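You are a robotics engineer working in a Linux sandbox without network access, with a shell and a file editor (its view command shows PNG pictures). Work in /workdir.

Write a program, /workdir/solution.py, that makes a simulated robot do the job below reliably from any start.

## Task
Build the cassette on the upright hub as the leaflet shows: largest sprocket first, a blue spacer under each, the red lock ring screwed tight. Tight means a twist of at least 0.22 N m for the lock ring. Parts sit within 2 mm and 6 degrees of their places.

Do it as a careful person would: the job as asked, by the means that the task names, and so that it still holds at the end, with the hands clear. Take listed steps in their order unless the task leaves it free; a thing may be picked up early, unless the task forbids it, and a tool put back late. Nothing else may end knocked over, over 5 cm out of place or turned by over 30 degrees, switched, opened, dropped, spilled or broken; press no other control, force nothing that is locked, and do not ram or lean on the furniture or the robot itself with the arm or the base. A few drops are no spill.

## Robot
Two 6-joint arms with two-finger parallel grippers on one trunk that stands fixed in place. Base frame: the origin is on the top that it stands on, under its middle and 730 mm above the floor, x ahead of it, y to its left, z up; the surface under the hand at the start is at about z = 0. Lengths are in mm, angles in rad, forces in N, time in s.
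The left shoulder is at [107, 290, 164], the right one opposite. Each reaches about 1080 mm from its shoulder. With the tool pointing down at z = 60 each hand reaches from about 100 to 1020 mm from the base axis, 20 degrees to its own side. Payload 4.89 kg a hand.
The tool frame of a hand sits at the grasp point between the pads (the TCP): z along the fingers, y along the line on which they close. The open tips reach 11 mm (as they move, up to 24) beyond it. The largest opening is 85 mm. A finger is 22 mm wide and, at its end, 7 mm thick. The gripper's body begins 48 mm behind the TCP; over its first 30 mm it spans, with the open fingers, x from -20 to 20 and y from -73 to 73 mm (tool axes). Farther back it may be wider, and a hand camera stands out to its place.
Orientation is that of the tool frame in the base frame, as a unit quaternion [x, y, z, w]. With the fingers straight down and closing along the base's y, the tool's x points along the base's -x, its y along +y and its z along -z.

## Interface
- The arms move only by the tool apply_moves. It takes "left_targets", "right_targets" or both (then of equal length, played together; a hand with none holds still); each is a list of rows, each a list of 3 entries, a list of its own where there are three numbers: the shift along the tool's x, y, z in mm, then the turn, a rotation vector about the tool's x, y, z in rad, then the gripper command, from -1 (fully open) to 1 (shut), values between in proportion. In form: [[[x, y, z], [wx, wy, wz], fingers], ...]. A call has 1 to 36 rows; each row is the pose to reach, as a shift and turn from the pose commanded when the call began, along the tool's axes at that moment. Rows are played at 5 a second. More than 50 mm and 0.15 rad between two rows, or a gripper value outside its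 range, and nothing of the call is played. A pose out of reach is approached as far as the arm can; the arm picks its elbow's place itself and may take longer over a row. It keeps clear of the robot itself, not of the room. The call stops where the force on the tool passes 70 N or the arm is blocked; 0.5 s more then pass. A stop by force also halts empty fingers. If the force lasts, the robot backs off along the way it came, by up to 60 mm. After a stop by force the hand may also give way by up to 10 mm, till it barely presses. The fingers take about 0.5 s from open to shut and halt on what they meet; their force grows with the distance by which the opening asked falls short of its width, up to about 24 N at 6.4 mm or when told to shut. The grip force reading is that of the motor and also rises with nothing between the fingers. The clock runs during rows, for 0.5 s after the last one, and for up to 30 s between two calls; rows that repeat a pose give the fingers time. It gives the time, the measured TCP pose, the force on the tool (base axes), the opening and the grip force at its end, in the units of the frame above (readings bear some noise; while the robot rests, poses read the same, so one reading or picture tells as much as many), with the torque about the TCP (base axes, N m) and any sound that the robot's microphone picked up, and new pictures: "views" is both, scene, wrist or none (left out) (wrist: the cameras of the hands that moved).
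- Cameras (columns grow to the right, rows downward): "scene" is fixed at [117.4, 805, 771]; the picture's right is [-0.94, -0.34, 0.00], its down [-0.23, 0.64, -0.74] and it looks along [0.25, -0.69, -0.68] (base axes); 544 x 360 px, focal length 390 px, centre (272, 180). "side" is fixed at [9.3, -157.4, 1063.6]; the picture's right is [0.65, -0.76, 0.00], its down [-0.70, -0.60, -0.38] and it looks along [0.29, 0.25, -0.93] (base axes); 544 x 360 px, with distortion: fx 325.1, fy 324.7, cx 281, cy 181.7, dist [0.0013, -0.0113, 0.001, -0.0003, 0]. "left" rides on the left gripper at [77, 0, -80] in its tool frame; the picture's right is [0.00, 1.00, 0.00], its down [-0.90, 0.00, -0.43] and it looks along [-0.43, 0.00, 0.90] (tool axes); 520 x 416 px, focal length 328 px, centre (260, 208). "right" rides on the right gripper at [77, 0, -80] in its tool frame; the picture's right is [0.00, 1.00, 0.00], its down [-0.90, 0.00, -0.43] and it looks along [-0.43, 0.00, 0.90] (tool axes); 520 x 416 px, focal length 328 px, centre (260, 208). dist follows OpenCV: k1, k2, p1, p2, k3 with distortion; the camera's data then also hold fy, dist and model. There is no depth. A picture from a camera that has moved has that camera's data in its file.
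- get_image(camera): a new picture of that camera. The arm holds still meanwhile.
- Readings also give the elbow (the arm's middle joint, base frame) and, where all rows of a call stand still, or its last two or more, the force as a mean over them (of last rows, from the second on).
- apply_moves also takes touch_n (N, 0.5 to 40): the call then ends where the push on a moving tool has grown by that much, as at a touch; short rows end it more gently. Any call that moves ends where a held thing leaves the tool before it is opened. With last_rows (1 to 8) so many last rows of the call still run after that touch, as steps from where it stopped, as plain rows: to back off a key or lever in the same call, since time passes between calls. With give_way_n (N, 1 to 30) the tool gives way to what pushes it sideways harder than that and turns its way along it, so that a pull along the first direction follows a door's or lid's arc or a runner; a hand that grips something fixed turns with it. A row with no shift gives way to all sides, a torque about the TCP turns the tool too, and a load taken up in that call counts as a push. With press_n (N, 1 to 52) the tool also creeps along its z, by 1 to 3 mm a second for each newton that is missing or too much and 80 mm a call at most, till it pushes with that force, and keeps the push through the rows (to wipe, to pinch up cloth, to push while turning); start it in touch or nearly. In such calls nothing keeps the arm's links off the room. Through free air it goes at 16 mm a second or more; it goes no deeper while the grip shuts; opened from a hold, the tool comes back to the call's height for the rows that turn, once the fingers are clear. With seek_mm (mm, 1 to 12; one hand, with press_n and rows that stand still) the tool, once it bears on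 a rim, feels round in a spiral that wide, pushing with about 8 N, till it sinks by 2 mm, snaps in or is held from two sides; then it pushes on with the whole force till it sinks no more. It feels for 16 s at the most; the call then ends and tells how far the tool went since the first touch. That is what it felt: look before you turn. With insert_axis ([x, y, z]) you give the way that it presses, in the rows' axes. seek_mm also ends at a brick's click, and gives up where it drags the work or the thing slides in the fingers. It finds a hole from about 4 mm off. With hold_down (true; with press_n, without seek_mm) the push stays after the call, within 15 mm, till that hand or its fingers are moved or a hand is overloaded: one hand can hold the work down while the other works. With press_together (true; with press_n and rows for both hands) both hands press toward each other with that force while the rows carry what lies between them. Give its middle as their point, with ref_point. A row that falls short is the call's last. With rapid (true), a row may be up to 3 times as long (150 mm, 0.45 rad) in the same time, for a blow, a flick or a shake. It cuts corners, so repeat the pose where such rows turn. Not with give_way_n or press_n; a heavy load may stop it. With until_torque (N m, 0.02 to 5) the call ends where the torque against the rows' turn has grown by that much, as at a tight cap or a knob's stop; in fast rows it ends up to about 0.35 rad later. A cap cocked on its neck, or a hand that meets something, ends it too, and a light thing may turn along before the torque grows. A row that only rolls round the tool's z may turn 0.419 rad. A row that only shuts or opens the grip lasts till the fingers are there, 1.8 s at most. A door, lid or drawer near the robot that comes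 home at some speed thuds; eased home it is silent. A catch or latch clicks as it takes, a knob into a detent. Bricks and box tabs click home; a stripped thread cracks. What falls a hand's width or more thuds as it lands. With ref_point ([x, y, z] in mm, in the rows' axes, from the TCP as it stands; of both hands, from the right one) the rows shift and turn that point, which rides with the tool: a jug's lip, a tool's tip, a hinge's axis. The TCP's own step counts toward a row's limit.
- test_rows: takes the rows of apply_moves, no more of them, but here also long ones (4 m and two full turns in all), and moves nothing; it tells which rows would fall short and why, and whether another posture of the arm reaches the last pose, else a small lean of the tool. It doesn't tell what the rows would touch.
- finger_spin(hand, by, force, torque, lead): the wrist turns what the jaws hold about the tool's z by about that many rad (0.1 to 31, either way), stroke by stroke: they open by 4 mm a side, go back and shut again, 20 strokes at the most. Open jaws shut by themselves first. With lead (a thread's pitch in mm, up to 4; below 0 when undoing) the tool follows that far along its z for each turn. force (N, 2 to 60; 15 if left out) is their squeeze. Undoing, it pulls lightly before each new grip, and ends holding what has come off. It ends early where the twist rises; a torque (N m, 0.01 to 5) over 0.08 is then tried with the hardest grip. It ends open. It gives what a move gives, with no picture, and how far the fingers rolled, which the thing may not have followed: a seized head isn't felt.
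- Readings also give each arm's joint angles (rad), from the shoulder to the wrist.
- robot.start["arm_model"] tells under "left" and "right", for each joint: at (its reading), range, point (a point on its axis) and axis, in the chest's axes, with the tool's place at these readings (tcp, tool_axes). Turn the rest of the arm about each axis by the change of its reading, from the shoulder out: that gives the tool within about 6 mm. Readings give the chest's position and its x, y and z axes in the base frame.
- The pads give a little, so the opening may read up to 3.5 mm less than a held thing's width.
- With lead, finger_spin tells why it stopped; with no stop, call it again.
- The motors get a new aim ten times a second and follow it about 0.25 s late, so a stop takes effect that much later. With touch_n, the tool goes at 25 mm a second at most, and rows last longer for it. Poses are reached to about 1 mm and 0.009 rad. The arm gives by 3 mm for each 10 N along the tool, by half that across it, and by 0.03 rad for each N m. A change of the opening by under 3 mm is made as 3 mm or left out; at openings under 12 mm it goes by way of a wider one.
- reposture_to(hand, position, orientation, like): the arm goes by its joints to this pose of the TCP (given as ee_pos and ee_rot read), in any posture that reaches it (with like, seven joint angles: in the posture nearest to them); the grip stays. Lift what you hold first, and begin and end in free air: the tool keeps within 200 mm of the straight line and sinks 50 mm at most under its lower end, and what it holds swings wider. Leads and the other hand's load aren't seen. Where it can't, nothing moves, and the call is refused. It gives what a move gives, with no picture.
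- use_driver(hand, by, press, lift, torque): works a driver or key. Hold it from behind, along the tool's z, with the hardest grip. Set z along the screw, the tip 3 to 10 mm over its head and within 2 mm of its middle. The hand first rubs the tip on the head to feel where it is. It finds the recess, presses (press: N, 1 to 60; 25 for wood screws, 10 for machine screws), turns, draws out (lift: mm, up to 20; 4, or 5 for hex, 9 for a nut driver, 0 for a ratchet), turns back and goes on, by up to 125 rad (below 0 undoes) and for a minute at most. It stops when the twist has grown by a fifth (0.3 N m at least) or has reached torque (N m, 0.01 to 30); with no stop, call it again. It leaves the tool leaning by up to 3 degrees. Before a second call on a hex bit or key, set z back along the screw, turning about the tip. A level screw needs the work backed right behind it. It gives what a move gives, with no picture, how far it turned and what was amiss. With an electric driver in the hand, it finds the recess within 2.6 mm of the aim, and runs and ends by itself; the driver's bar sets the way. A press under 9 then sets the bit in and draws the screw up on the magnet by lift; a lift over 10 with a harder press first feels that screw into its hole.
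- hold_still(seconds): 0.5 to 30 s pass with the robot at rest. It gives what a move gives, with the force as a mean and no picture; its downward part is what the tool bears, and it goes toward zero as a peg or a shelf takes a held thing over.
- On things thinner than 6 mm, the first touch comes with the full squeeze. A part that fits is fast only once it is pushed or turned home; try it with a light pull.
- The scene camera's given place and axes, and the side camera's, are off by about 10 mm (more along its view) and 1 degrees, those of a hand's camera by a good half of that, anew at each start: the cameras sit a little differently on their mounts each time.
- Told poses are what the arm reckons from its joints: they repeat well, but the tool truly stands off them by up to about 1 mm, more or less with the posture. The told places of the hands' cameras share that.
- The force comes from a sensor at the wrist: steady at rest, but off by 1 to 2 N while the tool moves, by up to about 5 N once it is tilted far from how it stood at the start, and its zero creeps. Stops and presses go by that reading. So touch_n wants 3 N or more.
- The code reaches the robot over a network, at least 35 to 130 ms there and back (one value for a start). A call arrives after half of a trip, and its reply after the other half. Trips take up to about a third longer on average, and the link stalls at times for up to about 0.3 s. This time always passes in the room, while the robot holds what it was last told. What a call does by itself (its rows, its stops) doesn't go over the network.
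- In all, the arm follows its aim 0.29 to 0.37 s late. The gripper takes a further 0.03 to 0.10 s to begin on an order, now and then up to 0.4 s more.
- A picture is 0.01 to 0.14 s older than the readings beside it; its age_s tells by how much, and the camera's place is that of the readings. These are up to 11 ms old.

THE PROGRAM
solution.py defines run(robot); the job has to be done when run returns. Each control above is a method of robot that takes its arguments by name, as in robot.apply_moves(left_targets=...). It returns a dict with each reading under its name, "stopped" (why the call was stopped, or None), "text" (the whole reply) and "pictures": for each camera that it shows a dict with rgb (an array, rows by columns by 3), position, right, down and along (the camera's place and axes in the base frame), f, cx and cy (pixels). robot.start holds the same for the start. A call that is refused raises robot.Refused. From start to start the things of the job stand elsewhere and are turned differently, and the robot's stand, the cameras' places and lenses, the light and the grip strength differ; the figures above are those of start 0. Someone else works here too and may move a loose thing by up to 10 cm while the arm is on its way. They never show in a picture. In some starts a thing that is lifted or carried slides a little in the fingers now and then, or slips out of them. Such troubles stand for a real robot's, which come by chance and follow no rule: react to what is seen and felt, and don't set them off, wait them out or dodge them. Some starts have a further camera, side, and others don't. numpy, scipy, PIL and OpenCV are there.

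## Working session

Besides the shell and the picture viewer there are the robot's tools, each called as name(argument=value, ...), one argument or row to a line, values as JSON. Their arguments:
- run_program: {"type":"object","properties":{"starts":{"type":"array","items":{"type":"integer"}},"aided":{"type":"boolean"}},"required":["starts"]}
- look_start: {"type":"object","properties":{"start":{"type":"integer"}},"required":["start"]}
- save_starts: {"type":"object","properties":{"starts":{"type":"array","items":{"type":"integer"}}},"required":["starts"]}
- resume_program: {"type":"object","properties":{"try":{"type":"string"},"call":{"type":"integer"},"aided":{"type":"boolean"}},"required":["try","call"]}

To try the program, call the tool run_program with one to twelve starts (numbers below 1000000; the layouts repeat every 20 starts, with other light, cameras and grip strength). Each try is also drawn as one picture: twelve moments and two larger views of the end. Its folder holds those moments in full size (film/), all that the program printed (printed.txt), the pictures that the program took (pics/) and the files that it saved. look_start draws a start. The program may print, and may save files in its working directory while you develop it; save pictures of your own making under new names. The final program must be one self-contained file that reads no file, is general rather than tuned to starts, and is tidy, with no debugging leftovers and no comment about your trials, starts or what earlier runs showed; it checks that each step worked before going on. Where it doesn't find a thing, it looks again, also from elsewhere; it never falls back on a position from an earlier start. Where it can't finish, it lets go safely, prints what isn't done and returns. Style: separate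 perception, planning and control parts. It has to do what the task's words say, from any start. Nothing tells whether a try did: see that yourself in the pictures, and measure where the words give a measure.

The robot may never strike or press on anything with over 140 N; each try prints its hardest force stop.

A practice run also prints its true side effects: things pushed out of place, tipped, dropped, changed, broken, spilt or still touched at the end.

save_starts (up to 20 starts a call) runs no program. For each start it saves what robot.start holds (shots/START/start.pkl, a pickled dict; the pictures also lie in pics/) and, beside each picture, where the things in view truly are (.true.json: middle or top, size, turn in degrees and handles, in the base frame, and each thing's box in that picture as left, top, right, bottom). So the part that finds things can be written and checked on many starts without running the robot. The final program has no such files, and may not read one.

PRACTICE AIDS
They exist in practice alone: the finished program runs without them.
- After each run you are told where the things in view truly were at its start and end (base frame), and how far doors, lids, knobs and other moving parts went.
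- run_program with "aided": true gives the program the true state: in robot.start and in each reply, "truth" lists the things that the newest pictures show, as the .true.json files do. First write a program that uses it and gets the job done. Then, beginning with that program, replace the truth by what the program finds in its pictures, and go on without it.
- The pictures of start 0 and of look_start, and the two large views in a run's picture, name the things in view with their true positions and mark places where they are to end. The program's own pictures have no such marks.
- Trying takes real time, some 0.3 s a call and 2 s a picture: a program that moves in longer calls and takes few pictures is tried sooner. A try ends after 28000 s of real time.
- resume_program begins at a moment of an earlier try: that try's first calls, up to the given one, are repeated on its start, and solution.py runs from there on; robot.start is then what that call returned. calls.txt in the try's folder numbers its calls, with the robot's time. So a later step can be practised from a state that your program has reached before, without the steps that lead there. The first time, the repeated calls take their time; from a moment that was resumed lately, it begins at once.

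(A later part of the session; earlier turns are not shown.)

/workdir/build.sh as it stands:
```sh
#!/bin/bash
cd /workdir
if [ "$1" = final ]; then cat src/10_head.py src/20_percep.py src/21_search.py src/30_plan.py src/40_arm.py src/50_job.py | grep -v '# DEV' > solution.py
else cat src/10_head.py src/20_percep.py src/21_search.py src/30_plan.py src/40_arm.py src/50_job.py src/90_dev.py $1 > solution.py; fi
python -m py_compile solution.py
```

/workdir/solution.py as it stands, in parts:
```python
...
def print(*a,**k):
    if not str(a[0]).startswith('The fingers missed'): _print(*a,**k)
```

```bash
cd /workdir; cat src/20_percep.py src/21_search.py
```

```text
# ======================================================================================
# Perception
# ======================================================================================

# Mixes of the logarithms of red, green and blue. The tints don't change with light or shade.
TINTS = {'light': (1 / 3, 1 / 3, 1 / 3), 'blue': (-1, 0, 1), 'green': (-1, 1, 0), 'red': (1, -1, 0)}
GRAZING = 0.22  # The sine of the lowest angle from which a flat thing's outline still tells its pose.


def logarithm(colours):
    return np.log(colours + 8)


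class View:
    """One picture of a hand's camera. mount is how the camera sits off its told place."""

    def __init__(self, picture, opening, mount=IDENTITY, offset=0.0):
        axes = np.stack([picture['right'], picture['down'], picture['along']], 1)
        self.told = Pose(np.array(picture['position'], float) - offset, Rotation.from_matrix(axes).as_matrix())
        self.tool = self.told @ self.camera_in_tool().inverse()
        self.focal = float(picture['f'])
        self.centre = np.array([picture['cx'], picture['cy']], float)
        self.opening = opening
        self.rgb = np.asarray(picture['rgb'])
        self.smooth = gaussian_filter(self.rgb.astype(np.float32), (0.6, 0.6, 0))
        self.set_mount(mount)

    @staticmethod
    def camera_in_tool():
        s, c = np.sin(CAMERA_LEAN), np.cos(CAMERA_LEAN)
        return Pose(CAMERA_PLACE, np.array([[0, -c, -s], [1, 0, 0], [0, -s, c]]))

    def set_mount(self, mount):
        self.camera = self.told @ mount
        self.hidden = np.zeros(self.rgb.shape[:2], np.uint8)
        self._hide_fingers()

    def project(self, points, camera=None):
        camera = camera or self.camera
        local = (np.asarray(points) - camera.p) @ camera.R
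        return self.centre + self.focal * local[..., :2] / np.maximum(local[..., 2:], 1.0)

    def on_level(self, pixel, z):
        """The point at height z that shows at this pixel."""
        ray = self.camera.R @ np.r_[(np.asarray(pixel) - self.centre) / self.focal, 1.0]
        return self.camera.p + ray * (z - self.camera.p[2]) / ray[2]

    def along_sight(self, point, rise):
        """The point that shows at the same pixel as this one, and lies higher by rise."""
        return self.on_level(self.project(point), point[2] + rise)

    def sample(self, pixels):
        """Colours at these pixels; nan outside the picture and on the hand's own fingers."""
        where = [pixels[..., 1] - 0.5, pixels[..., 0] - 0.5]
        colours = np.stack([map_coordinates(self.smooth[..., k], where, order=1, cval=np.nan) for k in range(3)], -1)
        colours[map_coordinates(self.hidden, where, order=0) > 0] = np.nan
        return colours

    def hide(self, corners):
        """Leave out of the picture what lies behind the convex body with these corners."""
        pixels = np.round(self.project(corners) - 0.5).astype(np.int32)
        cv2.fillConvexPoly(self.hidden, cv2.convexHull(pixels), 1)

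    def _hide_fingers(self):
        half, tip = self.opening / 2, tip_reach(self.opening)
        boxes = [(12, half - 0.5, half + 9, tip - 42, tip + 1), (12, half + 4, half + 16, tip - 50, tip - 6),
                 (19, min(half, 25), 78, -60, tip - 36)]
        for wide, inner, outer, back, front in boxes:
            for side in (-1, 1):
                self.hide(self.tool.apply(list(product((-wide, wide), (side * inner, side * outer), (back, front)))))


@dataclass
class Contour:
    """Edge points of a thing in its own frame, with level normals that point out of the material.

    The tint falls by at least contrast along the normal (no tint: any change will do). A wall of the given depth
    hangs below the points; where it faces the camera, its lower edge is the outline.
    With far_only, the points whose wall faces the camera are left out.
    """
    points: np.ndarray
    normals: np.ndarray
    tint: str
    contrast: float
    wall: float = 0.0
    rounding: float = 0.0
    far_only: bool = False

    def seen_from(self, eye):
        """The points of the outline that show from the eye, and their normals."""
        sight = eye - self.points
        slope = np.arctan2(np.sum(sight * self.normals, 1), sight[:, 2])
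        facing = slope > 0
        drop = np.where(facing, self.wall - self.rounding, self.rounding) + self.rounding * np.sin(slope)
        points = self.points - np.outer(drop, UP) - self.normals * (self.rounding * (1 - np.cos(slope)))[:, None]
        keep = ~(facing & self.far_only) & (eye[2] > GRAZING * np.linalg.norm(eye))
        hole = -np.sum(self.points * self.normals, 1)
        keep &= (hole < 0) | (2 * hole * np.abs(np.tan(slope)) * eye[2] ** 2 >= self.wall * eye[:2] @ eye[:2])
        return points[keep], self.normals[keep]


def circle(radius, z, tint, contrast, inward=False, count=72, **options):
    out = heading(np.arange(count) * 2 * np.pi / count)
    return Contour(out * radius + UP * z, -out if inward else out, tint, contrast, **options)


def locate_edges(view, contour, pose, reach):
    """Look up to reach pixels across the contour for its edge.

    Returns the model points, where each was found, the normals in the picture, and whether
    each could be seen and was found.
    """
    points, normals = contour.seen_from(pose.inverse().apply(view.camera.p))
    pixels = view.project(pose.apply(points))
    along = view.project(pose.apply(points + 0.1 * np.cross(UP, normals))) - pixels
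    outward = view.project(pose.apply(points + 0.1 * normals)) - pixels
    across = along[:, ::-1] * [-1, 1] / (np.linalg.norm(along, axis=1, keepdims=True) + 1e-9)
    across *= np.where(np.sum(across * outward, 1) < 0, -1, 1)[:, None]
    offsets = np.arange(-reach - 2.25, reach + 2.26, 0.25)
    colours = view.sample(pixels[:, None] + across[:, None] * offsets[:, None])
    change, offsets = colours[:, :-8] - colours[:, 8:], offsets[4:-4]
    ratio = logarithm(colours[:, :-8]) - logarithm(colours[:, 8:])
    fall = ratio @ TINTS[contour.tint] if contour.tint else np.linalg.norm(ratio, axis=2)
    visible = ~np.isnan(fall[:, len(offsets) // 2])
    here = fall[:, 5:-5]
    peak = (here >= fall[:, 4:-6]) & (here > fall[:, 6:-4]) & (here > contour.contrast)
    merit = np.sqrt(np.where(peak, here, 0)) * np.exp(-0.5 * (offsets[5:-5] / reach) ** 2)
    row, best = np.arange(len(points))[:, None], merit.argmax(1)[:, None] + 5
    # Logarithms pull a blurred edge toward its dark side, so the plain colours give its place.
    near = best + np.arange(-5, 6)
    steepness = np.nan_to_num(np.sum(change[row, near] * change[row, best], 2))
    weight = np.maximum(steepness - 0.7 * steepness.max(1, keepdims=True), 0) + 1e-9
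    shift = np.sum(weight * offsets[near], 1) / weight.sum(1)
    return points, pixels + across * shift[:, None], across, visible, visible & peak.any(1)


@dataclass
class Fit:
    """A fitted pose, and for each view and contour how many points were in sight and on an edge."""
    pose: Pose
    visible: np.ndarray
    matched: np.ndarray

    def share(self, contours=slice(None), views=slice(None)):
        return float(np.sum(self.matched[views, contours]) / max(np.sum(self.visible[views, contours]), 20))


def edge_errors(view, pose, points, pixels, across):
    """How many pixels the points lie off their edges, and the slopes of that for a nudge of model or camera."""
    local = view.camera.inverse().apply(pose.apply(points))
    depth = np.maximum(local[:, 2:], 1.0)
    errors = np.sum((view.centre + view.focal * local[:, :2] / depth - pixels) * across, 1)
    slope = np.c_[across, -np.sum(across * local[:, :2] / depth, 1)] * view.focal / depth
    in_model = slope @ view.camera.R.T @ pose.R
    return errors, np.c_[in_model, np.cross(points, in_model), -slope, -np.cross(local, slope)]


def fit_contours(views, contours, start, freedom, reaches=(5, 3, 2, 1.5), mount=None):
    """Move a model till its contours lie on the edges in the views.

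    freedom is how far each of the six coordinates (along the model's axes) may be off the start.
    With a mount, the camera's mount is fitted too, from that one on.
    """
    freedom = np.r_[freedom, np.repeat([10.0, 0.03], 3) * (mount is not None)]
    step, pose = np.zeros(12), start
    for reach in reaches:
        edges = [(view, locate_edges(view, contour, pose, reach)) for view in views for contour in contours]
        found = [(view, [column[edge[4]] for column in edge[:3]]) for view, edge in edges]
        for _ in range(5):
            errors, slopes = map(np.concatenate, zip(*(edge_errors(view, pose, *edge) for view, edge in found)))
            slopes *= freedom
            weighted = slopes.T / (1 + (errors / max(0.5, reach / 3)) ** 2)
            step -= np.linalg.solve(weighted @ slopes + np.eye(12), weighted @ errors + step)
            pose = start.nudged((step * freedom)[:6])
            for view in views if mount is not None else ():
                view.camera = view.told @ mount.nudged((step * freedom)[6:])
    counts = [(edge[3].sum(), np.sum(edge[4] & (np.abs(edge_errors(view, pose, *edge[:3])[0]) < 0.9)))
              for view, edge in edges]
    return Fit(pose, *np.reshape(counts, (len(views), len(contours), 2)).transpose(2, 0, 1))


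def plate_contour(axis):
    """The two sides of the plate that face along its x (0) or y (1) axis."""
    spread = np.arange(4 - PLATE_HALF[1 - axis], PLATE_HALF[1 - axis] - 3, 4)
    normals = np.repeat(heading([axis * np.pi / 2, (axis + 2) * np.pi / 2]), len(spread), 0)
    points = normals * PLATE_HALF[axis] + np.cross(UP, normals) * np.tile(spread, 2)[:, None]
    return Contour(points + UP * (PLATE_THICKNESS - HUB_HEIGHT), normals, 'green', 0.1, far_only=True)


PLATE = [plate_contour(0), plate_contour(1)]
FLANGE = circle(FLANGE_RADIUS, FLANGE_LEVEL, 'light', 0.12)
AXLE = circle(AXLE_RADIUS, AXLE_LEVEL, 'light', 0.12, count=48)
TIP = circle(TIP_RADIUS, TIP_LEVEL, 'light', 0.12, count=48)
RIM = circle(RIM_RADIUS, 0, 'light', 0.12, inward=True)


def sprocket_contours(teeth):
    def outline(angle):
        phase = np.abs(wrap(angle * teeth / (2 * np.pi), 1))
        radii = pitch_radius(teeth) + np.interp(phase, np.linspace(0, 0.5, 11), TOOTH_OUTLINE)
        return heading(angle) * radii[:, None]

    angles = (np.arange(teeth)[:, None] + [0, .17, .22, .27, .32, .5, .68, .73, .78, .83]).ravel() * 2 * np.pi / teeth
    normals = np.cross(outline(angles + 0.25 / teeth) - outline(angles - 0.25 / teeth), UP)
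    rim = Contour(outline(angles), normals / np.linalg.norm(normals, axis=1, keepdims=True), None, 0.08, far_only=True)
    angles = (np.arange(SPLINES)[:, None] + [-.1, 0, .1, .35, .45, .55, .65]).ravel() * 2 * np.pi / SPLINES
    radii = np.where(np.abs(wrap(angles, 2 * np.pi / SPLINES)) < NOTCH_WIDTH / 2, NOTCH_RADIUS, BORE_RADIUS)
    return [rim, Contour(heading(angles) * radii[:, None], -heading(angles), None, 0.08, far_only=True)]


def ring_contours(part, radius, wall, rounding, level=0.0):
    return [circle(radius, level, part.tint, 0.15, wall=wall, rounding=rounding),
            circle(part.bore, 0, part.tint, 0.15, inward=True, wall=part.height, rounding=rounding)]


CONTOURS = {SPACER: ring_contours(SPACER, SPACER.radius, SPACER.height, 0.65),
            LOCK_RING: ring_contours(LOCK_RING, KNURL_RADIUS, KNURL_HEIGHT, 0.4),
            UPTURNED_RING: ring_contours(LOCK_RING, KNURL_RADIUS, KNURL_HEIGHT, 0.4, KNURL_HEIGHT - LOCK_RING.height),
            **{part: sprocket_contours(part.teeth) for part in SPROCKETS}}


class Plan:
    """A picture, redrawn as a map of the level plane at height z."""

    def __init__(self, view, z, step):
        self.step = step
        self.places = view.on_level(view.centre, z) + self.grid(320)
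        self.logs = logarithm(view.sample(view.project(self.places)))
        self.seen = ~np.isnan(self.logs[..., 0])

    def grid(self, half):
        line = np.arange(-(half // self.step), half // self.step + 1) * self.step
        return np.stack(np.meshgrid(line, line, [0.0], indexing='ij'), -1)[:, :, 0]

    def tint(self, name):
        return np.nan_to_num(self.logs @ TINTS[name])

    def mean(self, values, weights):
        """The weighted mean of the values around each place; nan where too little is in sight."""
        weights = weights[::-1, ::-1] / np.abs(weights).sum()
        cover = fftconvolve(self.seen.astype(float), np.abs(weights), 'same')
        return fftconvolve(1.0 * values, weights, 'same') / np.maximum(cover, 0.6) * np.where(cover > 0.6, 1, np.nan)

    def peaks(self, score, least, count):
        """Indices of the highest separate peaks."""
        score = np.nan_to_num(score, nan=-1)
        found = np.argwhere((score == maximum_filter(score, int(30 / self.step))) & (score > least))
        return sorted(map(tuple, found), key=lambda index: -score[index])[:count]

    def pose(self, index, yaw=0.0):
        return Pose.level(self.places[index], yaw)


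def ring_guesses(plan, part):
    """Scores and poses where a ring of the part's colour stands out from what lies around it."""
    distance = np.linalg.norm(plan.grid(part.radius + 9), axis=-1)
    tint = plan.tint(part.tint)
    score = (plan.mean(tint, 1.0 * ((distance > 0.7 * part.bore) & (distance < part.radius + 1)))
             - plan.mean(tint, 1.0 * ((distance > part.radius + 3) & (distance < part.radius + 9))))
    return [(score[index], [plan.pose(index)]) for index in plan.peaks(score, 0.12, 12 if part is SPACER else 3)]


def sprocket_guesses(plan, part):
    """Scores and poses where the picture ripples round a circle as the part's teeth do, lighter or darker."""
    around = plan.grid(part.radius + 2)
    band = 1.0 * (np.abs(np.linalg.norm(around, axis=-1) - pitch_radius(part.teeth) + 0.4) < 2.2)
    wave = band * np.exp(1j * part.teeth * np.arctan2(around[..., 1], around[..., 0]))
    guesses = []
    for tint in map(plan.tint, ('blue', 'light')):
        level = plan.mean(tint, band)
        ripple = plan.mean(tint, wave) - level * plan.mean(plan.seen, wave)
        score = np.abs(ripple) / np.sqrt(np.abs(plan.mean(tint ** 2, band) - level ** 2) + 0.03 ** 2)
        guesses += [(score[index], [plan.pose(index, np.angle(sign * ripple[index]) / part.teeth) for sign in (-1, 1)])
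                    for index in plan.peaks(score, 0.25, 2)]
    return guesses


def part_guesses(plan, part):
    return sprocket_guesses(plan, part) if part.teeth else ring_guesses(plan, part)


def tilted(poses, angles, count=8):
    """The poses, and each of them tipped by each of the angles in count directions."""
    return poses + [pose.nudged([0, 0, 0, *(angle * axis)]) for angle in angles for pose in poses
                    for axis in heading(np.arange(count) * 2 * np.pi / count)]


def tooth_turns(part, poses):
    """The poses; for a sprocket, also each of them turned by a third and by two thirds of a tooth."""
    return [pose @ Pose.level([0, 0, 0], angle) for pose in poses
            for angle in (np.arange(3) * 2 * np.pi / 3 / part.teeth if part.teeth else [0])]


def fit_part(views, part, guesses, shift, tilt, reaches=(4, 2.5, 1.5), sure=0.85):
    """The best fit from any of the guesses. It stops at the first one that is sure."""
    best = None
    for guess in guesses:
        fit = fit_contours(views, CONTOURS[part], guess, [*shift, tilt, tilt, 0.1 if part.teeth else 0], reaches)
        if best is None or fit.share() > best.share():
            best = fit
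        if best.share() > sure:
            break
    return best


def tooth_pattern(view, part, pose):
    """How alike, from 0 to 1, all of a sprocket's teeth differ in colour from the gaps beside them."""
    places = heading(np.arange(2 * part.teeth) * np.pi / part.teeth) * (pitch_radius(part.teeth) - 0.6)
    logs = logarithm(view.sample(view.project(pose.apply(places))))
    steps = logs[1::2] - (logs[::2] + np.roll(logs[::2], -1, 0)) / 2
    steps = steps[~np.isnan(steps[:, 0])]
    return np.linalg.norm(steps.mean(0)) / np.sqrt(np.sum(steps ** 2, 1).mean() + 1e-9) if len(steps) > 4 else 0


def confirm_part(views, view, part, guesses):
    """The fit of a part guessed in one view, if two or more of the views show it lying low."""
    for angles in ((), (0.25, 0.5) if part.teeth else (0.4, 0.8)):
        fits = sorted((fit_part([view], part, [guess], (5, 5, 10), 0.2) for guess in tilted(guesses, angles)),
                      key=Fit.share, reverse=True)
        depths = [Pose(view.along_sight(fit.pose.p, z - fit.pose.p[2]), fit.pose.R)
                  for z in (26, 18, 10, 34, 2) for fit in fits[:4] if fit.share() > 0.5]
        fit = fit_part(views, part, depths, (5, 5, 5), 0.2)
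        if fit and fit.share() > 0.58 and np.sum(fit.matched.sum(1) > 35) > 1 and -3 < fit.pose.p[2] < 50:
            if not part.teeth or sum(tooth_pattern(other, part, fit.pose) > 0.6 for other in views) > 1:
                return fit
    return None


def count_teeth(views, part, fit):
    """The kind and pose of a fitted part. A half hidden sprocket may fit better with one tooth more or less."""
    fits = {part: fit}
    for kind in SPROCKETS:
        if abs(kind.teeth - part.teeth) == 1 and fit.share() < 0.85:
            fits[kind] = fit_part(views, kind, tooth_turns(kind, [Pose.level(fit.pose.p), fit.pose]), (5, 5, 5), 0.2)
    best = max(fits, key=lambda kind: fits[kind].share() + 0.03 * (kind is part))
    return best, fits[best].pose


def hide_hub(view, hub):
    """Leave the hub and its cassette out of the picture, so that a part counts as hidden behind them, not as absent."""
    cassette = (SPROCKETS[-1].radius, STACK_TOP), (SPROCKETS[0].radius, SEATS[1]), (FLANGE_RADIUS, FLANGE_LEVEL)
    barrel = (BARREL_RADIUS, FLANGE_LEVEL), (BARREL_RADIUS, LOWER_FLANGE_LEVEL)
    for circles in (cassette, barrel, [(FLANGE_RADIUS, LOWER_FLANGE_LEVEL)]):
        corners = [heading(np.arange(24) * np.pi / 12) * radius + UP * z for radius, z in circles]
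        view.hide(hub.apply(np.vstack(corners)))


def find_parts(views, parts, hub):
    """The loose parts of these kinds, each as its kind and pose. Of two guesses at one place the better counts."""
    guesses, found, tried = [], [], []
    for view in views:
        hide_hub(view, hub)
        plan = Plan(view, POST_SEAT, 1.5)
        guesses += [(score, view, part, poses) for part in parts for score, poses in part_guesses(plan, part)]
    for _, view, part, poses in sorted(guesses, key=lambda guess: -guess[0]):
        taken = [pose for kind, pose in found if kind.tint == part.tint and apart(pose, poses[0]) < 20]
        if not taken and sum(apart(pose, poses[0]) < 20 for pose in tried) < 4:
            tried.append(poses[0])
            fit = confirm_part(views, view, part, poses)
            if fit and not any(kind.tint == part.tint and apart(fit.pose, other) < 10 for kind, other in found):
                found.append(count_teeth(views, part, fit))
    return found


def ripple(view, pose, radius, z=0.0):
    """For each colour, the mean and the ninefold ripple (as a complex number) round a circle about the pose."""
    angles = np.arange(180) * 2 * np.pi / 180
    logs = logarithm(view.sample(view.project(pose.apply(heading(angles) * radius + UP * z))))
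    seen = ~np.isnan(logs[:, 0])
    waves = np.outer(angles[seen], [0, 1, 2, 3, SPLINES])
    terms = np.linalg.lstsq(np.c_[np.cos(waves), np.sin(waves)], logs[seen], rcond=None)[0]
    return terms[0], terms[4] + 1j * terms[9]


def keyed(view, part, pose):
    """A sprocket's pose, turned by whole teeth till its x axis runs through a notch of the bore."""
    mixed, wave = ripple(view, pose, (BORE_RADIUS + NOTCH_RADIUS) / 2)
    metal, _ = ripple(view, pose, NOTCH_RADIUS + 0.7)
    phase = np.angle(wave @ (mixed - metal))
    gaps = np.arange(part.teeth) * 2 * np.pi / part.teeth
    return pose @ Pose.level([0, 0, 0], gaps[np.argmin(np.abs(wrap(SPLINES * gaps - phase)))])


def see_lying(views, part, pose):
    """The exact pose of a part that lies about at the given one. None if it isn't there."""
    guesses = [pose] + [Pose(views[0].along_sight(pose.p, rise), pose.R) for rise in (-7, 7)]
    fit = fit_part(views, part, guesses + tilted([pose], (0.25,))[1:], (5, 5, 3), 0.1, (8, 5, 2.5, 1.5))
    if fit.share(views=-1) < 0.6:
        return None
    if fit.pose.tilt < 0.07:
        fit = fit_part(views, part, [Pose.level(fit.pose.p, fit.pose.yaw)], (2, 2, 2), 0, (2.5, 1.5))
    return keyed(views[-1], part, fit.pose) if part.teeth else fit.pose


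def see_side_up(views, pose):
    """Whether the lock ring, which lies about at the given pose, is upturned, and its pose that way up.

    It takes two views: in a single one, the ring has the same outline when it is upturned and tilted the other way.
    """
    places = [views[0].along_sight(pose.p, rise) for rise in (0, -5, 5)]
    guesses = [Pose(place, axes) for place in places for axes in (pose.R, np.eye(3))] + tilted([pose], (0.3,))[1:]
    upright, upturned = (fit_part(views, part, guesses, (5, 5, 3), 0.1, (8, 5, 2.5, 1.5), sure=1)
                         for part in (LOCK_RING, UPTURNED_RING))
    trace('side up', round(upright.share(), 2), round(upturned.share(), 2))  # DEV
    return (True, upturned.pose) if upturned.share() > upright.share() else (False, upright.pose)


def see_nearby(view, part, pose):
    """The pose of a part that lay at the given one, and may have been pushed a little since. None if it is gone."""
    found = see_lying([view], part, pose)
    if found is None:
        guesses = [guess for _, poses in part_guesses(Plan(view, pose.p[2], 1.0), part) for guess in poses
                   if apart(guess, pose) < 40]
        found = guesses and see_lying([view], part, fit_part([view], part, guesses, (5, 5, 3), 0.1).pose)
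    return found or None


def see_held(view, part, held):
    """The part's pose in the tool frame, where it was last at held. None if it doesn't show."""
    slid = [held.shifted([x, 0, z]) for z in (0, 3, -3) for x in (0, 3, -3, 6, -6)]
    turned = [held.nudged([0, 0, 0, 0, 0, yaw]) for yaw in (0.1, -0.1) if part.teeth]
    tipped = [Pose(pose.p, turn([0, angle, 0]) @ pose.R) for angle in (0.15, -0.15, 0.35, -0.35) for pose in slid[:3]]
    fit = fit_part([view], part, [view.tool @ pose for pose in slid + turned + tipped], (3, 3, 0.3), 0.15, sure=0.78)
    return view.tool.inverse() @ fit.pose if fit.share() > 0.5 else None


def hides_spacer(view, pose):
    """Whether no blue shows where a sprocket at this pose has its metal. Teeth lower in the stack can mimic its own."""
    places = pose.apply(heading(np.arange(60) * np.pi / 30) * (NOTCH_RADIUS + 0.7))
    return np.mean(logarithm(view.sample(view.project(places))) @ TINTS['blue'] > 0.4) < 0.07


def see_on_hub(view, part, hub, seat):
    """The part's pose if it hangs anywhere on the hub from its seat up, or lies askew on the top. Else None."""
    levels = [hub.shifted(UP * (z + part.height)) for z in np.arange(seat, 5, 2.5)]
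    offsets = [0, *(5 * heading(np.arange(6) * np.pi / 3)), *(9 * heading(np.arange(12) * np.pi / 6))]
    askew = tooth_turns(part, [hub.shifted(UP * (part.height + 1) + offset) for offset in offsets])
    best = None
    for guesses, shift in ((levels[:1], 0.7), (tilted(levels, (0.12,), 4), 0.7), (tilted(askew, (0.3,), 4), 4)):
        fit = fit_part([view], part, guesses, (shift, shift, 3), 0.1)
        best = fit if best is None or fit.share() > best.share() + 0.03 else best
        trace('on hub', ps(hub.inverse() @ fit.pose), 'want', round(seat + part.height, 1), fit.visible, fit.matched)  # DEV
        if best.share() > (0.45 if part is SPACER else 0.75):
            break
    if part.teeth and not hides_spacer(view, best.pose):
        return None
    return best.pose if best.share() > (0.3 if part is SPACER else 0.52) else None


def see_under_ring(view, ring, hub):
    """The pose of the top sprocket, from its teeth that show round the lock ring. None if they don't."""
    head = heading(np.arange(24) * np.pi / 12) * (LOCK_RING.radius + 0.5)
    view.hide(ring.apply(np.vstack([head, head - UP * KNURL_HEIGHT, head * 0.75 - UP * LOCK_RING.height])))
    fits = [fit_part([view], SPROCKETS[-1], [hub.nudged([x, y, STACK_TOP - 0.4, 0, 0, yaw])], (1, 1, 0.3), 0)
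            for x, y, yaw in product((0, -2.5, 2.5), (0, -2.5, 2.5), (0, -0.12, 0.12, -0.24, 0.24))]
    fit = max(fits, key=lambda fit: fit.share() + 0.15 * (fit is fits[0]))
    trace('under', ps(hub.inverse() @ fit.pose), fit.visible, fit.matched)  # DEV
    return fit.pose if fit.share() > 0.5 else None


def find_hub(view):
    """The hub's pose, but for half a turn, from the outline of its green plate. None if it doesn't show."""
    plan = Plan(view, BOARD_TOP + PLATE_THICKNESS, 2.5)
    tint, guesses = plan.tint('green'), []
    for yaw in np.arange(0, np.pi, np.pi / 24):
        beyond = np.max(np.abs(plan.grid(105) @ turn(UP * yaw))[..., :2] - PLATE_HALF, -1)
        score = plan.mean(tint, 1.0 * (np.abs(beyond + 6) < 6)) - plan.mean(tint, 1.0 * (np.abs(beyond - 6) < 6))
        guesses += [(score[index], plan.pose(index, yaw)) for index in plan.peaks(score, 0.08, 1)]
    for _, guess in sorted(guesses, key=lambda item: -item[0])[:4]:
        fit = fit_contours([view], PLATE, guess.at_height(BOARD_TOP + HUB_HEIGHT), [10, 10, 4, 0, 0, 0.2], (8, 5, 3, 2))
        if min(fit.share(0), fit.share(1)) > 0.5:
            return fit.pose
    return None


def see_hub(views, hub):
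    """The exact pose of the hub, which stood at the given one. None if it doesn't stand there."""
    contours, freedom = [*PLATE, AXLE, TIP, RIM], [5, 5, 0, 0.01, 0.01, 0.1]
    starts = [hub, fit_contours(views, PLATE, hub, [8, 8, 0, 0, 0, 0.1], (12, 8, 5)).pose]
    fit = max((fit_contours(views, contours, start, freedom) for start in starts), key=Fit.share)
    trace('hub', ps(fit.pose), fit.visible.sum(0), fit.matched.sum(0))  # DEV
    if fit.share(slice(0, 2)) < 0.3 or np.sum(fit.matched[:, 2:4]) < 30:
        return None
    return Pose.level(fit.pose.p, fit.pose.yaw)


def fit_mount(views, hub, leeway):
    """The hub's pose and the camera's mount, from views of the bare hub, the first one from straight above.

    leeway is how far the hub's height may be off the given one.
    """
    def mount():
        return views[0].told.inverse() @ views[0].camera

    freedom = [10, 10, leeway, 0, 0, 0.2]
    fit = fit_contours(views, PLATE, hub, freedom, (20, 12, 8, 5, 3), mount())
    fit = fit_contours(views, [*PLATE, FLANGE, AXLE, TIP, RIM], fit.pose, freedom, (4, 3, 2, 1.5, 1.5), mount())
    trace('mount', ps(fit.pose), round(fit.share(), 2), np.round(IDENTITY.step_to(mount()), 3))  # DEV
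    if fit.share() < 0.4:
        return None
    gap_ahead = ripple(views[0], fit.pose, 16.8, -3)[1].mean().real > 0
    return Pose.level(fit.pose.p, fit.pose.yaw + np.pi * gap_ahead), mount()
```

```bash
cd /workdir; ./build.sh final; wc -l solution.py; grep -n "DEV\|trace\|keep(\|setup(\|finish(\|open(" solution.py; awk 'length>120{print FILENAME": "FNR}' solution.py; python -m pyflakes solution.py 2>&1 | head; python - <<'E'
import ast,re,collections
s=open('solution.py').read()
t=ast.parse(s)
names=collections.Counter(re.findall(r'[A-Za-z_][A-Za-z_0-9]*',s))
for n in ast.walk(t):
    if isinstance(n,(ast.FunctionDef,ast.ClassDef)) and names[n.name]<2: print('unused',n.name)
    if isinstance(n,ast.Name) and isinstance(n.ctx,ast.Store) and names[n.id]<2: print('unused var',n.id)
    if isinstance(n,(ast.Import,ast.ImportFrom)):
        for a in n.names:
            if names[a.asname or a.name]<2: print('unused import',a.name)
for m in re.finditer(r'\n{4,}',s): print('blank run at',s[:m.start()].count('\n')+1,len(m.group()))
E
grep -n -B4 -A2 "^# =====" solution.py | head -80; diff <(cat old/solution_run045.py) solution.py | head -200
```

```text
1500 solution.py
python3.13: No module named pyflakes
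unused run
unused __matmul__
162-SEATS = STACK_BASE + np.cumsum([0] + [part.height for part in STACK[:-1]])
163-STACK_TOP, SEATS[-1] = SEATS[-1], THREAD_START
164-
165-
166:# ======================================================================================
167-# Perception
168:# ======================================================================================
169-
170-# Mixes of the logarithms of red, green and blue. The tints don't change with light or shade.
--
661-    gap_ahead = ripple(views[0], fit.pose, 16.8, -3)[1].mean().real > 0
662-    return Pose.level(fit.pose.p, fit.pose.yaw + np.pi * gap_ahead), mount()
663-
664-
665:# ======================================================================================
666-# Planning
667:# ======================================================================================
668-
669-SIDES = {'left': 1, 'right': -1}
--
897-        poses.append(Pose(place, turn([0, tilt, 0]) @ twist @ frame.R))
898-    return poses
899-
900-
901:# ======================================================================================
902-# Control
903:# ======================================================================================
904-
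905-
17c17
< # Heights of the work place.
---
> # The work place. The leaflet stands behind the hub, and rises away from it.
19a20
> LEAFLET_FOOT, LEAFLET_SLOPE = 150.0, 1.73
488c489
<             if not part.teeth or tooth_pattern(view, part, fit.pose) > 0.65:
---
>             if not part.teeth or sum(tooth_pattern(other, part, fit.pose) > 0.6 for other in views) > 1:
560c561,564
<     """Whether the lock ring, which lies about at the given pose, is upturned, and its pose that way up."""
---
>     """Whether the lock ring, which lies about at the given pose, is upturned, and its pose that way up.
> 
>     It takes two views: in a single one, the ring has the same outline when it is upturned and tilted the other way.
>     """
666a671
> ASTRIDE = 32.0  # The opening at which the finger tips stand on a part's face, on both sides of its bore.
738c743
<     """What stands on the board, as upright cylinders: rows of x, y, radius and top. posts are in the hub's frame."""
---
>     """What stands in the way, as upright cylinders: rows of x, y, radius and top. posts are in the hub's frame."""
740a746
>     leaflet = product(range(2, 90, 20), range(-160, 161, 32))
744a751
>                     + [(*hub.p[:2] + [LEAFLET_FOOT + x + 50, y], 50, LEAFLET_SLOPE * (x + 10)) for x, y in leaflet]
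770c777
< def grips(part, pose, hub, seat, cylinders, failed):
---
> def grips(part, pose, hub, seat, cylinders, tried):
774c781
<     and is unlike the tool poses that failed. It has a gap between a sprocket's teeth under a pad.
---
>     and is unlike the grips that were tried. On a sprocket, the angles go by sixths of a spline.
779,781c786,787
<     gaps = np.lcm(part.teeth, 2) if part.teeth else 24
<     between = round(50 / gaps)
<     first = np.pi / 2 if part.teeth else hub.yaw - pose.yaw
---
>     first, count = (0, 6 * SPLINES) if part.teeth else (hub.yaw - pose.yaw, 24)
>     angles = first + np.arange(count) * 2 * np.pi / count
783,784c789,790
<     def rated(step, lean):
<         hold = hand_at(UP * -1.5, first + step * 2 * np.pi / gaps / between, lean)
---
>     def rated(angle, lean):
>         hold = hand_at(UP * -1.5, angle, lean)
788c794
<         turned = np.hypot(*yaws) + 100 * (yaws.max() > 3) + 0.3 * (step % between > 0)
---
>         turned = np.hypot(*yaws) + 100 * (yaws.max() > 3)
791c797
<         repeated = sum(4 * (abs(tool.R[:, 1] @ other.R[:, 1]) > np.cos(0.07)) for other in failed)
---
>         repeated = sum(4 * (abs(hold.R[:, 1] @ other.R[:, 1]) > np.cos(0.07)) for other in tried)
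795c801
<             for rating in sorted((rated(step, lean) for step in range(gaps * between)), key=itemgetter(0))[:6]]
---
>             for rating in sorted((rated(angle, lean) for angle in angles), key=itemgetter(0))[:6]]
799,801c805,807
< def is_hemmed_in(part, pose, hub):
<     """Whether a thin part lies flat on the plate, too near the hub for the upright hand that it then needs."""
<     return part.height < 4 and pose.tilt < 0.1 and apart(pose, hub) < 72
---
> def room_around(places, cylinders):
>     return (np.linalg.norm(places[..., None, :2] - cylinders[:, :2], axis=-1) - cylinders[:, 2]).min(-1)
> 
802a809,820
> def roomier(part, pose, hub, cylinders):
>     """The pose of a flat part once it is turned somewhat, and slid in a free line to where an upright hand has room.
> 
>     The hand needs more of it behind the hub, since its camera stands out toward the robot.
>     """
>     lengths = np.arange(0, 61, 5)
>     places = pose.p + heading(np.arange(24) * np.pi / 12)[:, None] * lengths[:, None]
>     room = room_around(places, cylinders[cylinders[:, 3] > pose.p[2]]) - part.radius
>     blocked = np.minimum.accumulate(room, 1) < min(room[0, 0], 0) - 1
>     room = np.minimum(room, room_around(places, np.array([(hub.p[0] + x, hub.p[1], 85) for x in (0, 55)])))
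>     merit = np.minimum(room, 18) - 0.05 * lengths - 100 * blocked
>     return Pose.level(places.reshape(-1, 3)[merit.argmax()], pose.yaw + 0.5)
804,810c822,837
< def dragging(part, pose, hub):
<     """The tool's pose with a corner of the shut fingers in a part's bore, and the shift that draws it off the hub."""
<     local = hub.inverse().apply(pose.p)
<     outward = np.arctan2(*(pose.p - hub.p)[1::-1])
<     corner = np.r_[pose.p[:2], BOARD_TOP + PLATE_THICKNESS] + (part.bore - 4.5) * heading(outward)
<     tool = hand_at(corner, np.clip(wrap(outward + np.pi), -3, 3), -0.4).nudged([-11, 0, -tip_reach(0), 0, 0, 0])
<     return tool, hub.R[:, 0] * (np.copysign(np.sqrt(95 ** 2 - local[1] ** 2), local[0]) - local[0])
---
> 
> def presses(part, pose, goal, cylinders):
>     """The tool's poses in a flat part's frame, best first, with the finger tips on its face to take it to the goal.
> 
>     Where room is short the hand stands off the middle toward one side, and leans to that side too.
>     """
>     def rated(yaw, side, lean):
>         hold = hand_at(heading(yaw) * side * (part.radius - 11), yaw, side * lean)
>         hold = hold.nudged([11 * np.sign(side * lean), 0, -tip_reach(ASTRIDE), 0, 0, 0])
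>         turned = max(abs(hand_yaw(end @ hold)) for end in (pose, goal))
>         cramped = max(2 - min(clearance(end @ hold, ASTRIDE, cylinders) for end in (pose, goal)), 0)
>         return turned + 100 * (turned > 2.8) + abs(side) + 4 * lean + cramped, hold
> 
>     stances = [(0, 0), *product((-1, 1), (0, 0.15, 0.35, 0.55))]
>     ratings = [rated(yaw, *stance) for yaw in np.arange(18) * np.pi / 9 for stance in stances]
>     return [hold for _, hold in sorted(ratings, key=itemgetter(0))[:30]]
857,858c884
<     room = (np.linalg.norm(spots[:, None, :2] - cylinders[:, :2], axis=2) - cylinders[:, 2]).min(1)
<     return np.r_[spots[room.argmax(), :2], BOARD_TOP]
---
>     return np.r_[spots[room_around(spots, cylinders).argmax(), :2], BOARD_TOP]
991c1017
<         self.failed = []  # The tool poses in which the fingers missed it.
---
>         self.tried = []  # The grips that have been tried on it, as tool poses in its frame.
1143c1169
<         holds = grips(part, pose, hub, self.seat, self.obstacles, self.failed)
---
>         holds = grips(part, pose, hub, self.seat, self.obstacles, self.tried)
1154c1180,1183
<         """Pick up a part of the present kind. Where the fingers miss it, they try at another angle."""
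---
>         """Pick up a part of the present kind. Where the fingers miss it, they try at another angle.
> 
>         A thin part that lies flat needs an upright hand, so it is first slid away from the hub if it is too near.
>         """
1157,1160c1186,1188
<         for _ in range(12):
<             if is_hemmed_in(self.part, pose, self.hub):
<                 self.drag_out(pose)
<                 raise Trouble(f'the {self.part.name} had to be drawn away from the hub first')
---
>         for misses in range(12):
>             if self.part.height < 4 and pose.tilt < 0.1 and (misses or apart(pose, self.hub) < 65):
>                 pose = self.slide_clear(pose)
1172,1174c1200,1202
<     def drag_out(self, pose):
<         """Hook the finger tips into the bore of a part that lies on the plate, and draw it toward the plate's end."""
<         self.use(self.arms[self.side_of(pose)])
---
>     def slide_clear(self, pose):
>         """Press on a thin part that lies flat, turn it and slide it to more room. Returns where it should then lie."""
>         arm, goal = self.arm, roomier(self.part, pose, self.hub, self.obstacles)
1176,1181c1204,1217
<         arm, (tool, shift) = self.arm, dragging(self.part, pose, self.hub)
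<         arm.asked = 0
<         arm.move(overhead(tool, self.hub).shifted(shift))
<         arm.move(tool.shifted(shift + UP * 30), tool.shifted(UP * 8), stride=10, touch_n=6)
<         arm.try_move(tool.shifted(UP * -2), stride=1.5, touch_n=4)
<         arm.try_move(arm.pose.shifted(shift), stride=4, touch_n=9)
---
>         hold = next((hold for hold in presses(self.part, pose, goal, self.obstacles)
>                      if arm.can_reach(overhead(pose @ hold, self.hub), pose @ hold, goal @ hold)), None)
>         if hold is None:
>             return pose
>         tool, arm.asked = pose @ hold, ASTRIDE
>         arm.move(overhead(tool, self.hub))
>         arm.move(tool.shifted(UP * 24), touch_n=6)
>         arm.try_move(tool.shifted(UP * 6), tool.shifted(UP * -5), stride=3, touch_n=4)
>         level = arm.pose.p[2] - 1.8
>         if level < tool.p[2] + 2.5:
>             arm.try_move(tool.at_height(level), (goal @ hold).at_height(level), stride=4, touch_n=14)
>         slid = arm.pose @ hold.inverse()
>         arm.try_move(arm.aim.shifted(UP * 8), stride=4)
>         return Pose.level(slid.at_height(pose.p[2]).p, slid.yaw)
1185,1186c1221,1227
<         views = [self.arm.look()]
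<         pose = see_nearby(views[0], self.part, pose)
---
>         arm, two_sided = self.arm, self.part in (LOCK_RING, UPTURNED_RING)
>         above = [arm.look()]
>         pose = see_nearby(above[0], self.part, pose)
>         if pose and two_sided:
>             arm.move(arm.aim.shifted([0, -SIDES[arm.side] * 80, 0]))
>             above.append(arm.look())
>         views = above
1188c1229
<             if pose and self.part in (LOCK_RING, UPTURNED_RING):
---
>             if pose and two_sided:
1193,1194c1234,1235
<             tool = self.choose_grip(pose, [self.arm], settle=looks > 1)
<             if looks and turned_alike(self.arm.aim, tool):
---
>             tool = self.choose_grip(pose, [arm], settle=looks > 1)
>             if looks and turned_alike(arm.aim, tool):
1197c1238
<             views = [views[0], self.arm.look()]
---
>             views = above + [arm.look()]
1205c1246
<             self.failed.append(tool)
---
>             self.tried.append(pose.inverse() @ tool)
1220a1262
>         self.tried.append(pose.inverse() @ tool)
1222d1263
<             self.failed.append(tool)
1296c1337
<         part, entries, self.visited, self.failed = self.part, 0, [], []
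```

```bash
cd /workdir; cat src/90_dev.py; cat src/dev14.py; cat tmp/brief.sh; cp solution.py old/solution_v3_final.py
```

```text
# ---- dev
import pickle
np.set_printoptions(suppress=True,linewidth=200)
_S=dict(n=0,job=None)
def ps(P): return f'{np.round(P.p,1).tolist()} y{np.degrees(P.yaw):.1f} t{np.round(np.degrees(P.R[:2,2]),1).tolist()}'
def setup(job): _S['job']=job
def trace(*a):
    j=_S['job']; t=max(x.reading['clock'] for x in j.arms.values()) if j else 0
    open('trace.txt','a').write(' '.join([f'[{t:.0f} #{j.done if j else 0} v{_S["n"]}]']+[str(x) for x in a])+'\n')
def keep(view):
    _S['n']+=1; j=_S['job']
    extra=dict(side=j.arm.side,clock=max(x.reading['clock'] for x in j.arms.values()),loose=[(STACK.index(k),q.__dict__) for k,q in j.loose],done=j.done,seat=j.seat,hub=j.hub and j.hub.__dict__,held=j.held and j.held.__dict__) if j else None
    pickle.dump(dict(pic=dict(rgb=view.rgb,position=view.told.p,right=view.told.R[:,0],down=view.told.R[:,1],along=view.told.R[:,2],f=view.focal,cx=view.centre[0],cy=view.centre[1]),opening=view.opening,mount=(view.told.inverse()@view.camera).__dict__,extra=extra),open(f'v_{_S["n"]}.pkl','wb'))
def finish(job):
    pickle.dump(dict(hub=job.hub.__dict__,posts=job.posts,held=job.held and job.held.__dict__,seat=job.seat,done=job.done,arms={s:dict(mount=a.mount.__dict__,aim=a.aim.__dict__,offsets=a.offsets,asked=a.asked,rim=a.rim_height) for s,a in job.arms.items()}),open('state.pkl','wb'))
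def _build(self):
    global ring_hold
    self.prepare(); self.done=len(STACK)-1
    for _ in range(4):
        try: self.fetch(); break
        except Trouble as t: self.regroup(t)
    keep_hold=ring_hold
    ring_hold=lambda yaw=0.0: hand_at(UP*(tip_reach(40)-10),yaw)
    self.turn_over(); ring_hold=keep_hold; self.upturned=True
    self.arm.look(); self.set_down(); self.rise(); self.loose=[]
    def stop(self): raise KeyError
    Job.start_thread=stop
    try: self.put_on()
    except KeyError: trace('RING OK')
Job.build=_build
#!/bin/bash
# brief.sh RUN : troubles and key lines of every start of a run
for d in runs/$1_*; do echo "== $d"; grep -E "TROUBLE|spin|felt|Error" $d/trace.txt | cut -c1-130; done
```

```bash
cd /workdir; ./build.sh src/dev14.py
```

```text
(no output)
```

run_program(
  starts=[5,480015,610009],
  aided=true,
)

```text
start 5: the program ran to its end; ended at 308 s after 211 calls; force stops 0; side effects: none; picture: runs/051_start5/film.png
truly, at the start (base frame, mm): cassette spacer middle [220.0, 235.0, 26.0], turned -90.0 degrees; eighteen tooth sprocket middle [417.0, -40.0, 25.0], turned -90.0 degrees; cassette spacer middle [220.0, 325.0, 26.0], turned -90.0 degrees; seventeen tooth sprocket middle [213.0, -145.0, 25.0], turned -73.0 degrees; cassette spacer middle [220.0, 415.0, 26.0], turned -90.0 degrees; sixteen tooth sprocket middle [417.0, -250.0, 25.0], turned -56.0 degrees; cassette spacer middle [315.0, 235.0, 26.0], turned -90.0 degrees; fifteen tooth sprocket middle [315.0, -145.0, 25.0], turned -39.0 degrees; cassette spacer middle [315.0, 325.0, 26.0], turned -90.0 degrees; fourteen tooth sprocket middle [417.0, -145.0, 25.0], turned -22.0 degrees; cassette spacer middle [315.0, 415.0, 26.0], turned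 -90.0 degrees; thirteen tooth sprocket middle [213.0, -40.0, 25.0], turned -5.0 degrees; twelve tooth sprocket middle [315.0, -250.0, 25.0], turned 12.0 degrees; cassette spacer middle [410.0, 325.0, 26.0], turned -90.0 degrees; eleven tooth sprocket middle [315.0, -40.0, 25.0], turned 29.0 degrees; lock ring middle [401.0, 499.0, 15.0], turned 137.0 degrees
truly, at the end (base frame, mm): cassette spacer middle [220.0, 235.0, 26.0], turned -90.0 degrees; eighteen tooth sprocket middle [417.0, -40.0, 25.0], turned -90.0 degrees; cassette spacer middle [220.0, 325.0, 26.0], turned -90.0 degrees; seventeen tooth sprocket middle [213.0, -145.0, 25.0], turned -73.0 degrees; cassette spacer middle [220.0, 415.0, 26.0], turned -90.0 degrees; sixteen tooth sprocket middle [417.0, -250.0, 25.0], turned -56.0 degrees; cassette spacer middle [315.0, 235.0, 26.0], turned -90.0 degrees; fifteen tooth sprocket middle [315.0, -145.0, 25.0], turned -39.0 degrees; cassette spacer middle [315.0, 325.0, 26.0], turned -90.0 degrees; fourteen tooth sprocket middle [417.0, -145.0, 25.0], turned -22.0 degrees; cassette spacer middle [315.0, 415.0, 26.0], turned -90.0 degrees; thirteen tooth sprocket middle [213.0, -40.0, 25.0], turned -5.0 degrees; cassette spacer middle [410.0, 235.0, 26.0], turned -90.0 degrees; twelve tooth sprocket middle [315.0, -250.0, 25.0], turned 12.0 degrees; cassette spacer middle [410.0, 325.0, 26.0], turned -90.0 degrees; eleven tooth sprocket middle [315.0, -40.0, 25.0], turned 29.0 degrees
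Trying again: no lock ring is to be seen.
The cassette is built and the lock ring is tight.

start 480015: the program ran to its end; ended at 241 s after 138 calls; force stops 0; side effects: none; picture: runs/051_start480015/film.png
truly, at the start (base frame, mm): cassette spacer middle [220.0, 235.0, 26.0], turned -90.0 degrees; eighteen tooth sprocket middle [417.0, -40.0, 25.0], turned -90.0 degrees; cassette spacer middle [220.0, 325.0, 26.0], turned -90.0 degrees; seventeen tooth sprocket middle [213.0, -145.0, 25.0], turned -73.0 degrees; cassette spacer middle [220.0, 415.0, 26.0], turned -90.0 degrees; sixteen tooth sprocket middle [417.0, -250.0, 25.0], turned -56.0 degrees; cassette spacer middle [315.0, 235.0, 26.0], turned -90.0 degrees; fifteen tooth sprocket middle [315.0, -145.0, 25.0], turned -39.0 degrees; cassette spacer middle [315.0, 325.0, 26.0], turned -90.0 degrees; fourteen tooth sprocket middle [417.0, -145.0, 25.0], turned -22.0 degrees; cassette spacer middle [315.0, 415.0, 26.0], turned -90.0 degrees; thirteen tooth sprocket middle [213.0, -40.0, 25.0], turned -5.0 degrees; cassette spacer middle [410.0, 235.0, 26.0], turned -90.0 degrees; twelve tooth sprocket middle [315.0, -250.0, 25.0], turned 12.0 degrees; cassette spacer middle [410.0, 325.0, 26.0], turned -90.0 degrees; eleven tooth sprocket middle [315.0, -40.0, 25.0], turned 29.0 degrees
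truly, at the end (base frame, mm): cassette spacer middle [220.0, 235.0, 26.0], turned -90.0 degrees; eighteen tooth sprocket middle [417.0, -40.0, 25.0], turned -90.0 degrees; cassette spacer middle [220.0, 325.0, 26.0], turned -90.0 degrees; seventeen tooth sprocket middle [213.0, -145.0, 25.0], turned -73.0 degrees; cassette spacer middle [220.0, 415.0, 26.0], turned -90.0 degrees; sixteen tooth sprocket middle [417.0, -250.0, 25.0], turned -56.0 degrees; cassette spacer middle [315.0, 235.0, 26.0], turned -90.0 degrees; fifteen tooth sprocket middle [315.0, -145.0, 25.0], turned -39.0 degrees; cassette spacer middle [315.0, 325.0, 26.0], turned -90.0 degrees; fourteen tooth sprocket middle [417.0, -145.0, 25.0], turned -22.0 degrees; cassette spacer middle [315.0, 415.0, 26.0], turned -90.0 degrees; thirteen tooth sprocket middle [213.0, -40.0, 25.0], turned -5.0 degrees; cassette spacer middle [410.0, 235.0, 26.0], turned -90.0 degrees; twelve tooth sprocket middle [315.0, -250.0, 25.0], turned 12.0 degrees; cassette spacer middle [410.0, 325.0, 26.0], turned -90.0 degrees; eleven tooth sprocket middle [315.0, -40.0, 25.0], turned 29.0 degrees
The cassette is built and the lock ring is tight.

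start 610009: the program ran to its end; ended at 272 s after 154 calls; force stops 0; side effects: none; picture: runs/051_start610009/film.png
truly, at the start (base frame, mm): cassette spacer middle [220.0, 235.0, 26.0], turned -90.0 degrees; eighteen tooth sprocket middle [417.0, -40.0, 25.0], turned -90.0 degrees; cassette spacer middle [220.0, 325.0, 26.0], turned -90.0 degrees; seventeen tooth sprocket middle [213.0, -145.0, 25.0], turned -73.0 degrees; cassette spacer middle [220.0, 415.0, 26.0], turned -90.0 degrees; sixteen tooth sprocket middle [417.0, -250.0, 25.0], turned -56.0 degrees; cassette spacer middle [315.0, 235.0, 26.0], turned -90.0 degrees; fifteen tooth sprocket middle [315.0, -145.0, 25.0], turned -39.0 degrees; cassette spacer middle [315.0, 325.0, 26.0], turned -90.0 degrees; fourteen tooth sprocket middle [417.0, -145.0, 25.0], turned -22.0 degrees; cassette spacer middle [315.0, 415.0, 26.0], turned -90.0 degrees; thirteen tooth sprocket middle [213.0, -40.0, 25.0], turned -5.0 degrees; cassette spacer middle [410.0, 235.0, 26.0], turned -90.0 degrees; twelve tooth sprocket middle [315.0, -250.0, 25.0], turned 12.0 degrees; cassette spacer middle [410.0, 325.0, 26.0], turned -90.0 degrees; eleven tooth sprocket middle [315.0, -40.0, 25.0], turned 29.0 degrees
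truly, at the end (base frame, mm): cassette spacer middle [220.0, 235.0, 26.0], turned -90.0 degrees; eighteen tooth sprocket middle [417.0, -40.0, 25.0], turned -90.0 degrees; cassette spacer middle [220.0, 325.0, 26.0], turned -90.0 degrees; seventeen tooth sprocket middle [213.0, -145.0, 25.0], turned -73.0 degrees; cassette spacer middle [220.0, 415.0, 26.0], turned -90.0 degrees; sixteen tooth sprocket middle [417.0, -250.0, 25.0], turned -56.0 degrees; cassette spacer middle [315.0, 235.0, 26.0], turned -90.0 degrees; fifteen tooth sprocket middle [315.0, -145.0, 25.0], turned -39.0 degrees; cassette spacer middle [315.0, 325.0, 26.0], turned -90.0 degrees; fourteen tooth sprocket middle [417.0, -145.0, 25.0], turned -22.0 degrees; cassette spacer middle [315.0, 415.0, 26.0], turned -90.0 degrees; thirteen tooth sprocket middle [213.0, -40.0, 25.0], turned -5.0 degrees; cassette spacer middle [410.0, 235.0, 26.0], turned -90.0 degrees; twelve tooth sprocket middle [315.0, -250.0, 25.0], turned 12.0 degrees; cassette spacer middle [410.0, 325.0, 26.0], turned -90.0 degrees; eleven tooth sprocket middle [315.0, -40.0, 25.0], turned 29.0 degrees
The cassette is built and the lock ring is tight.
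```

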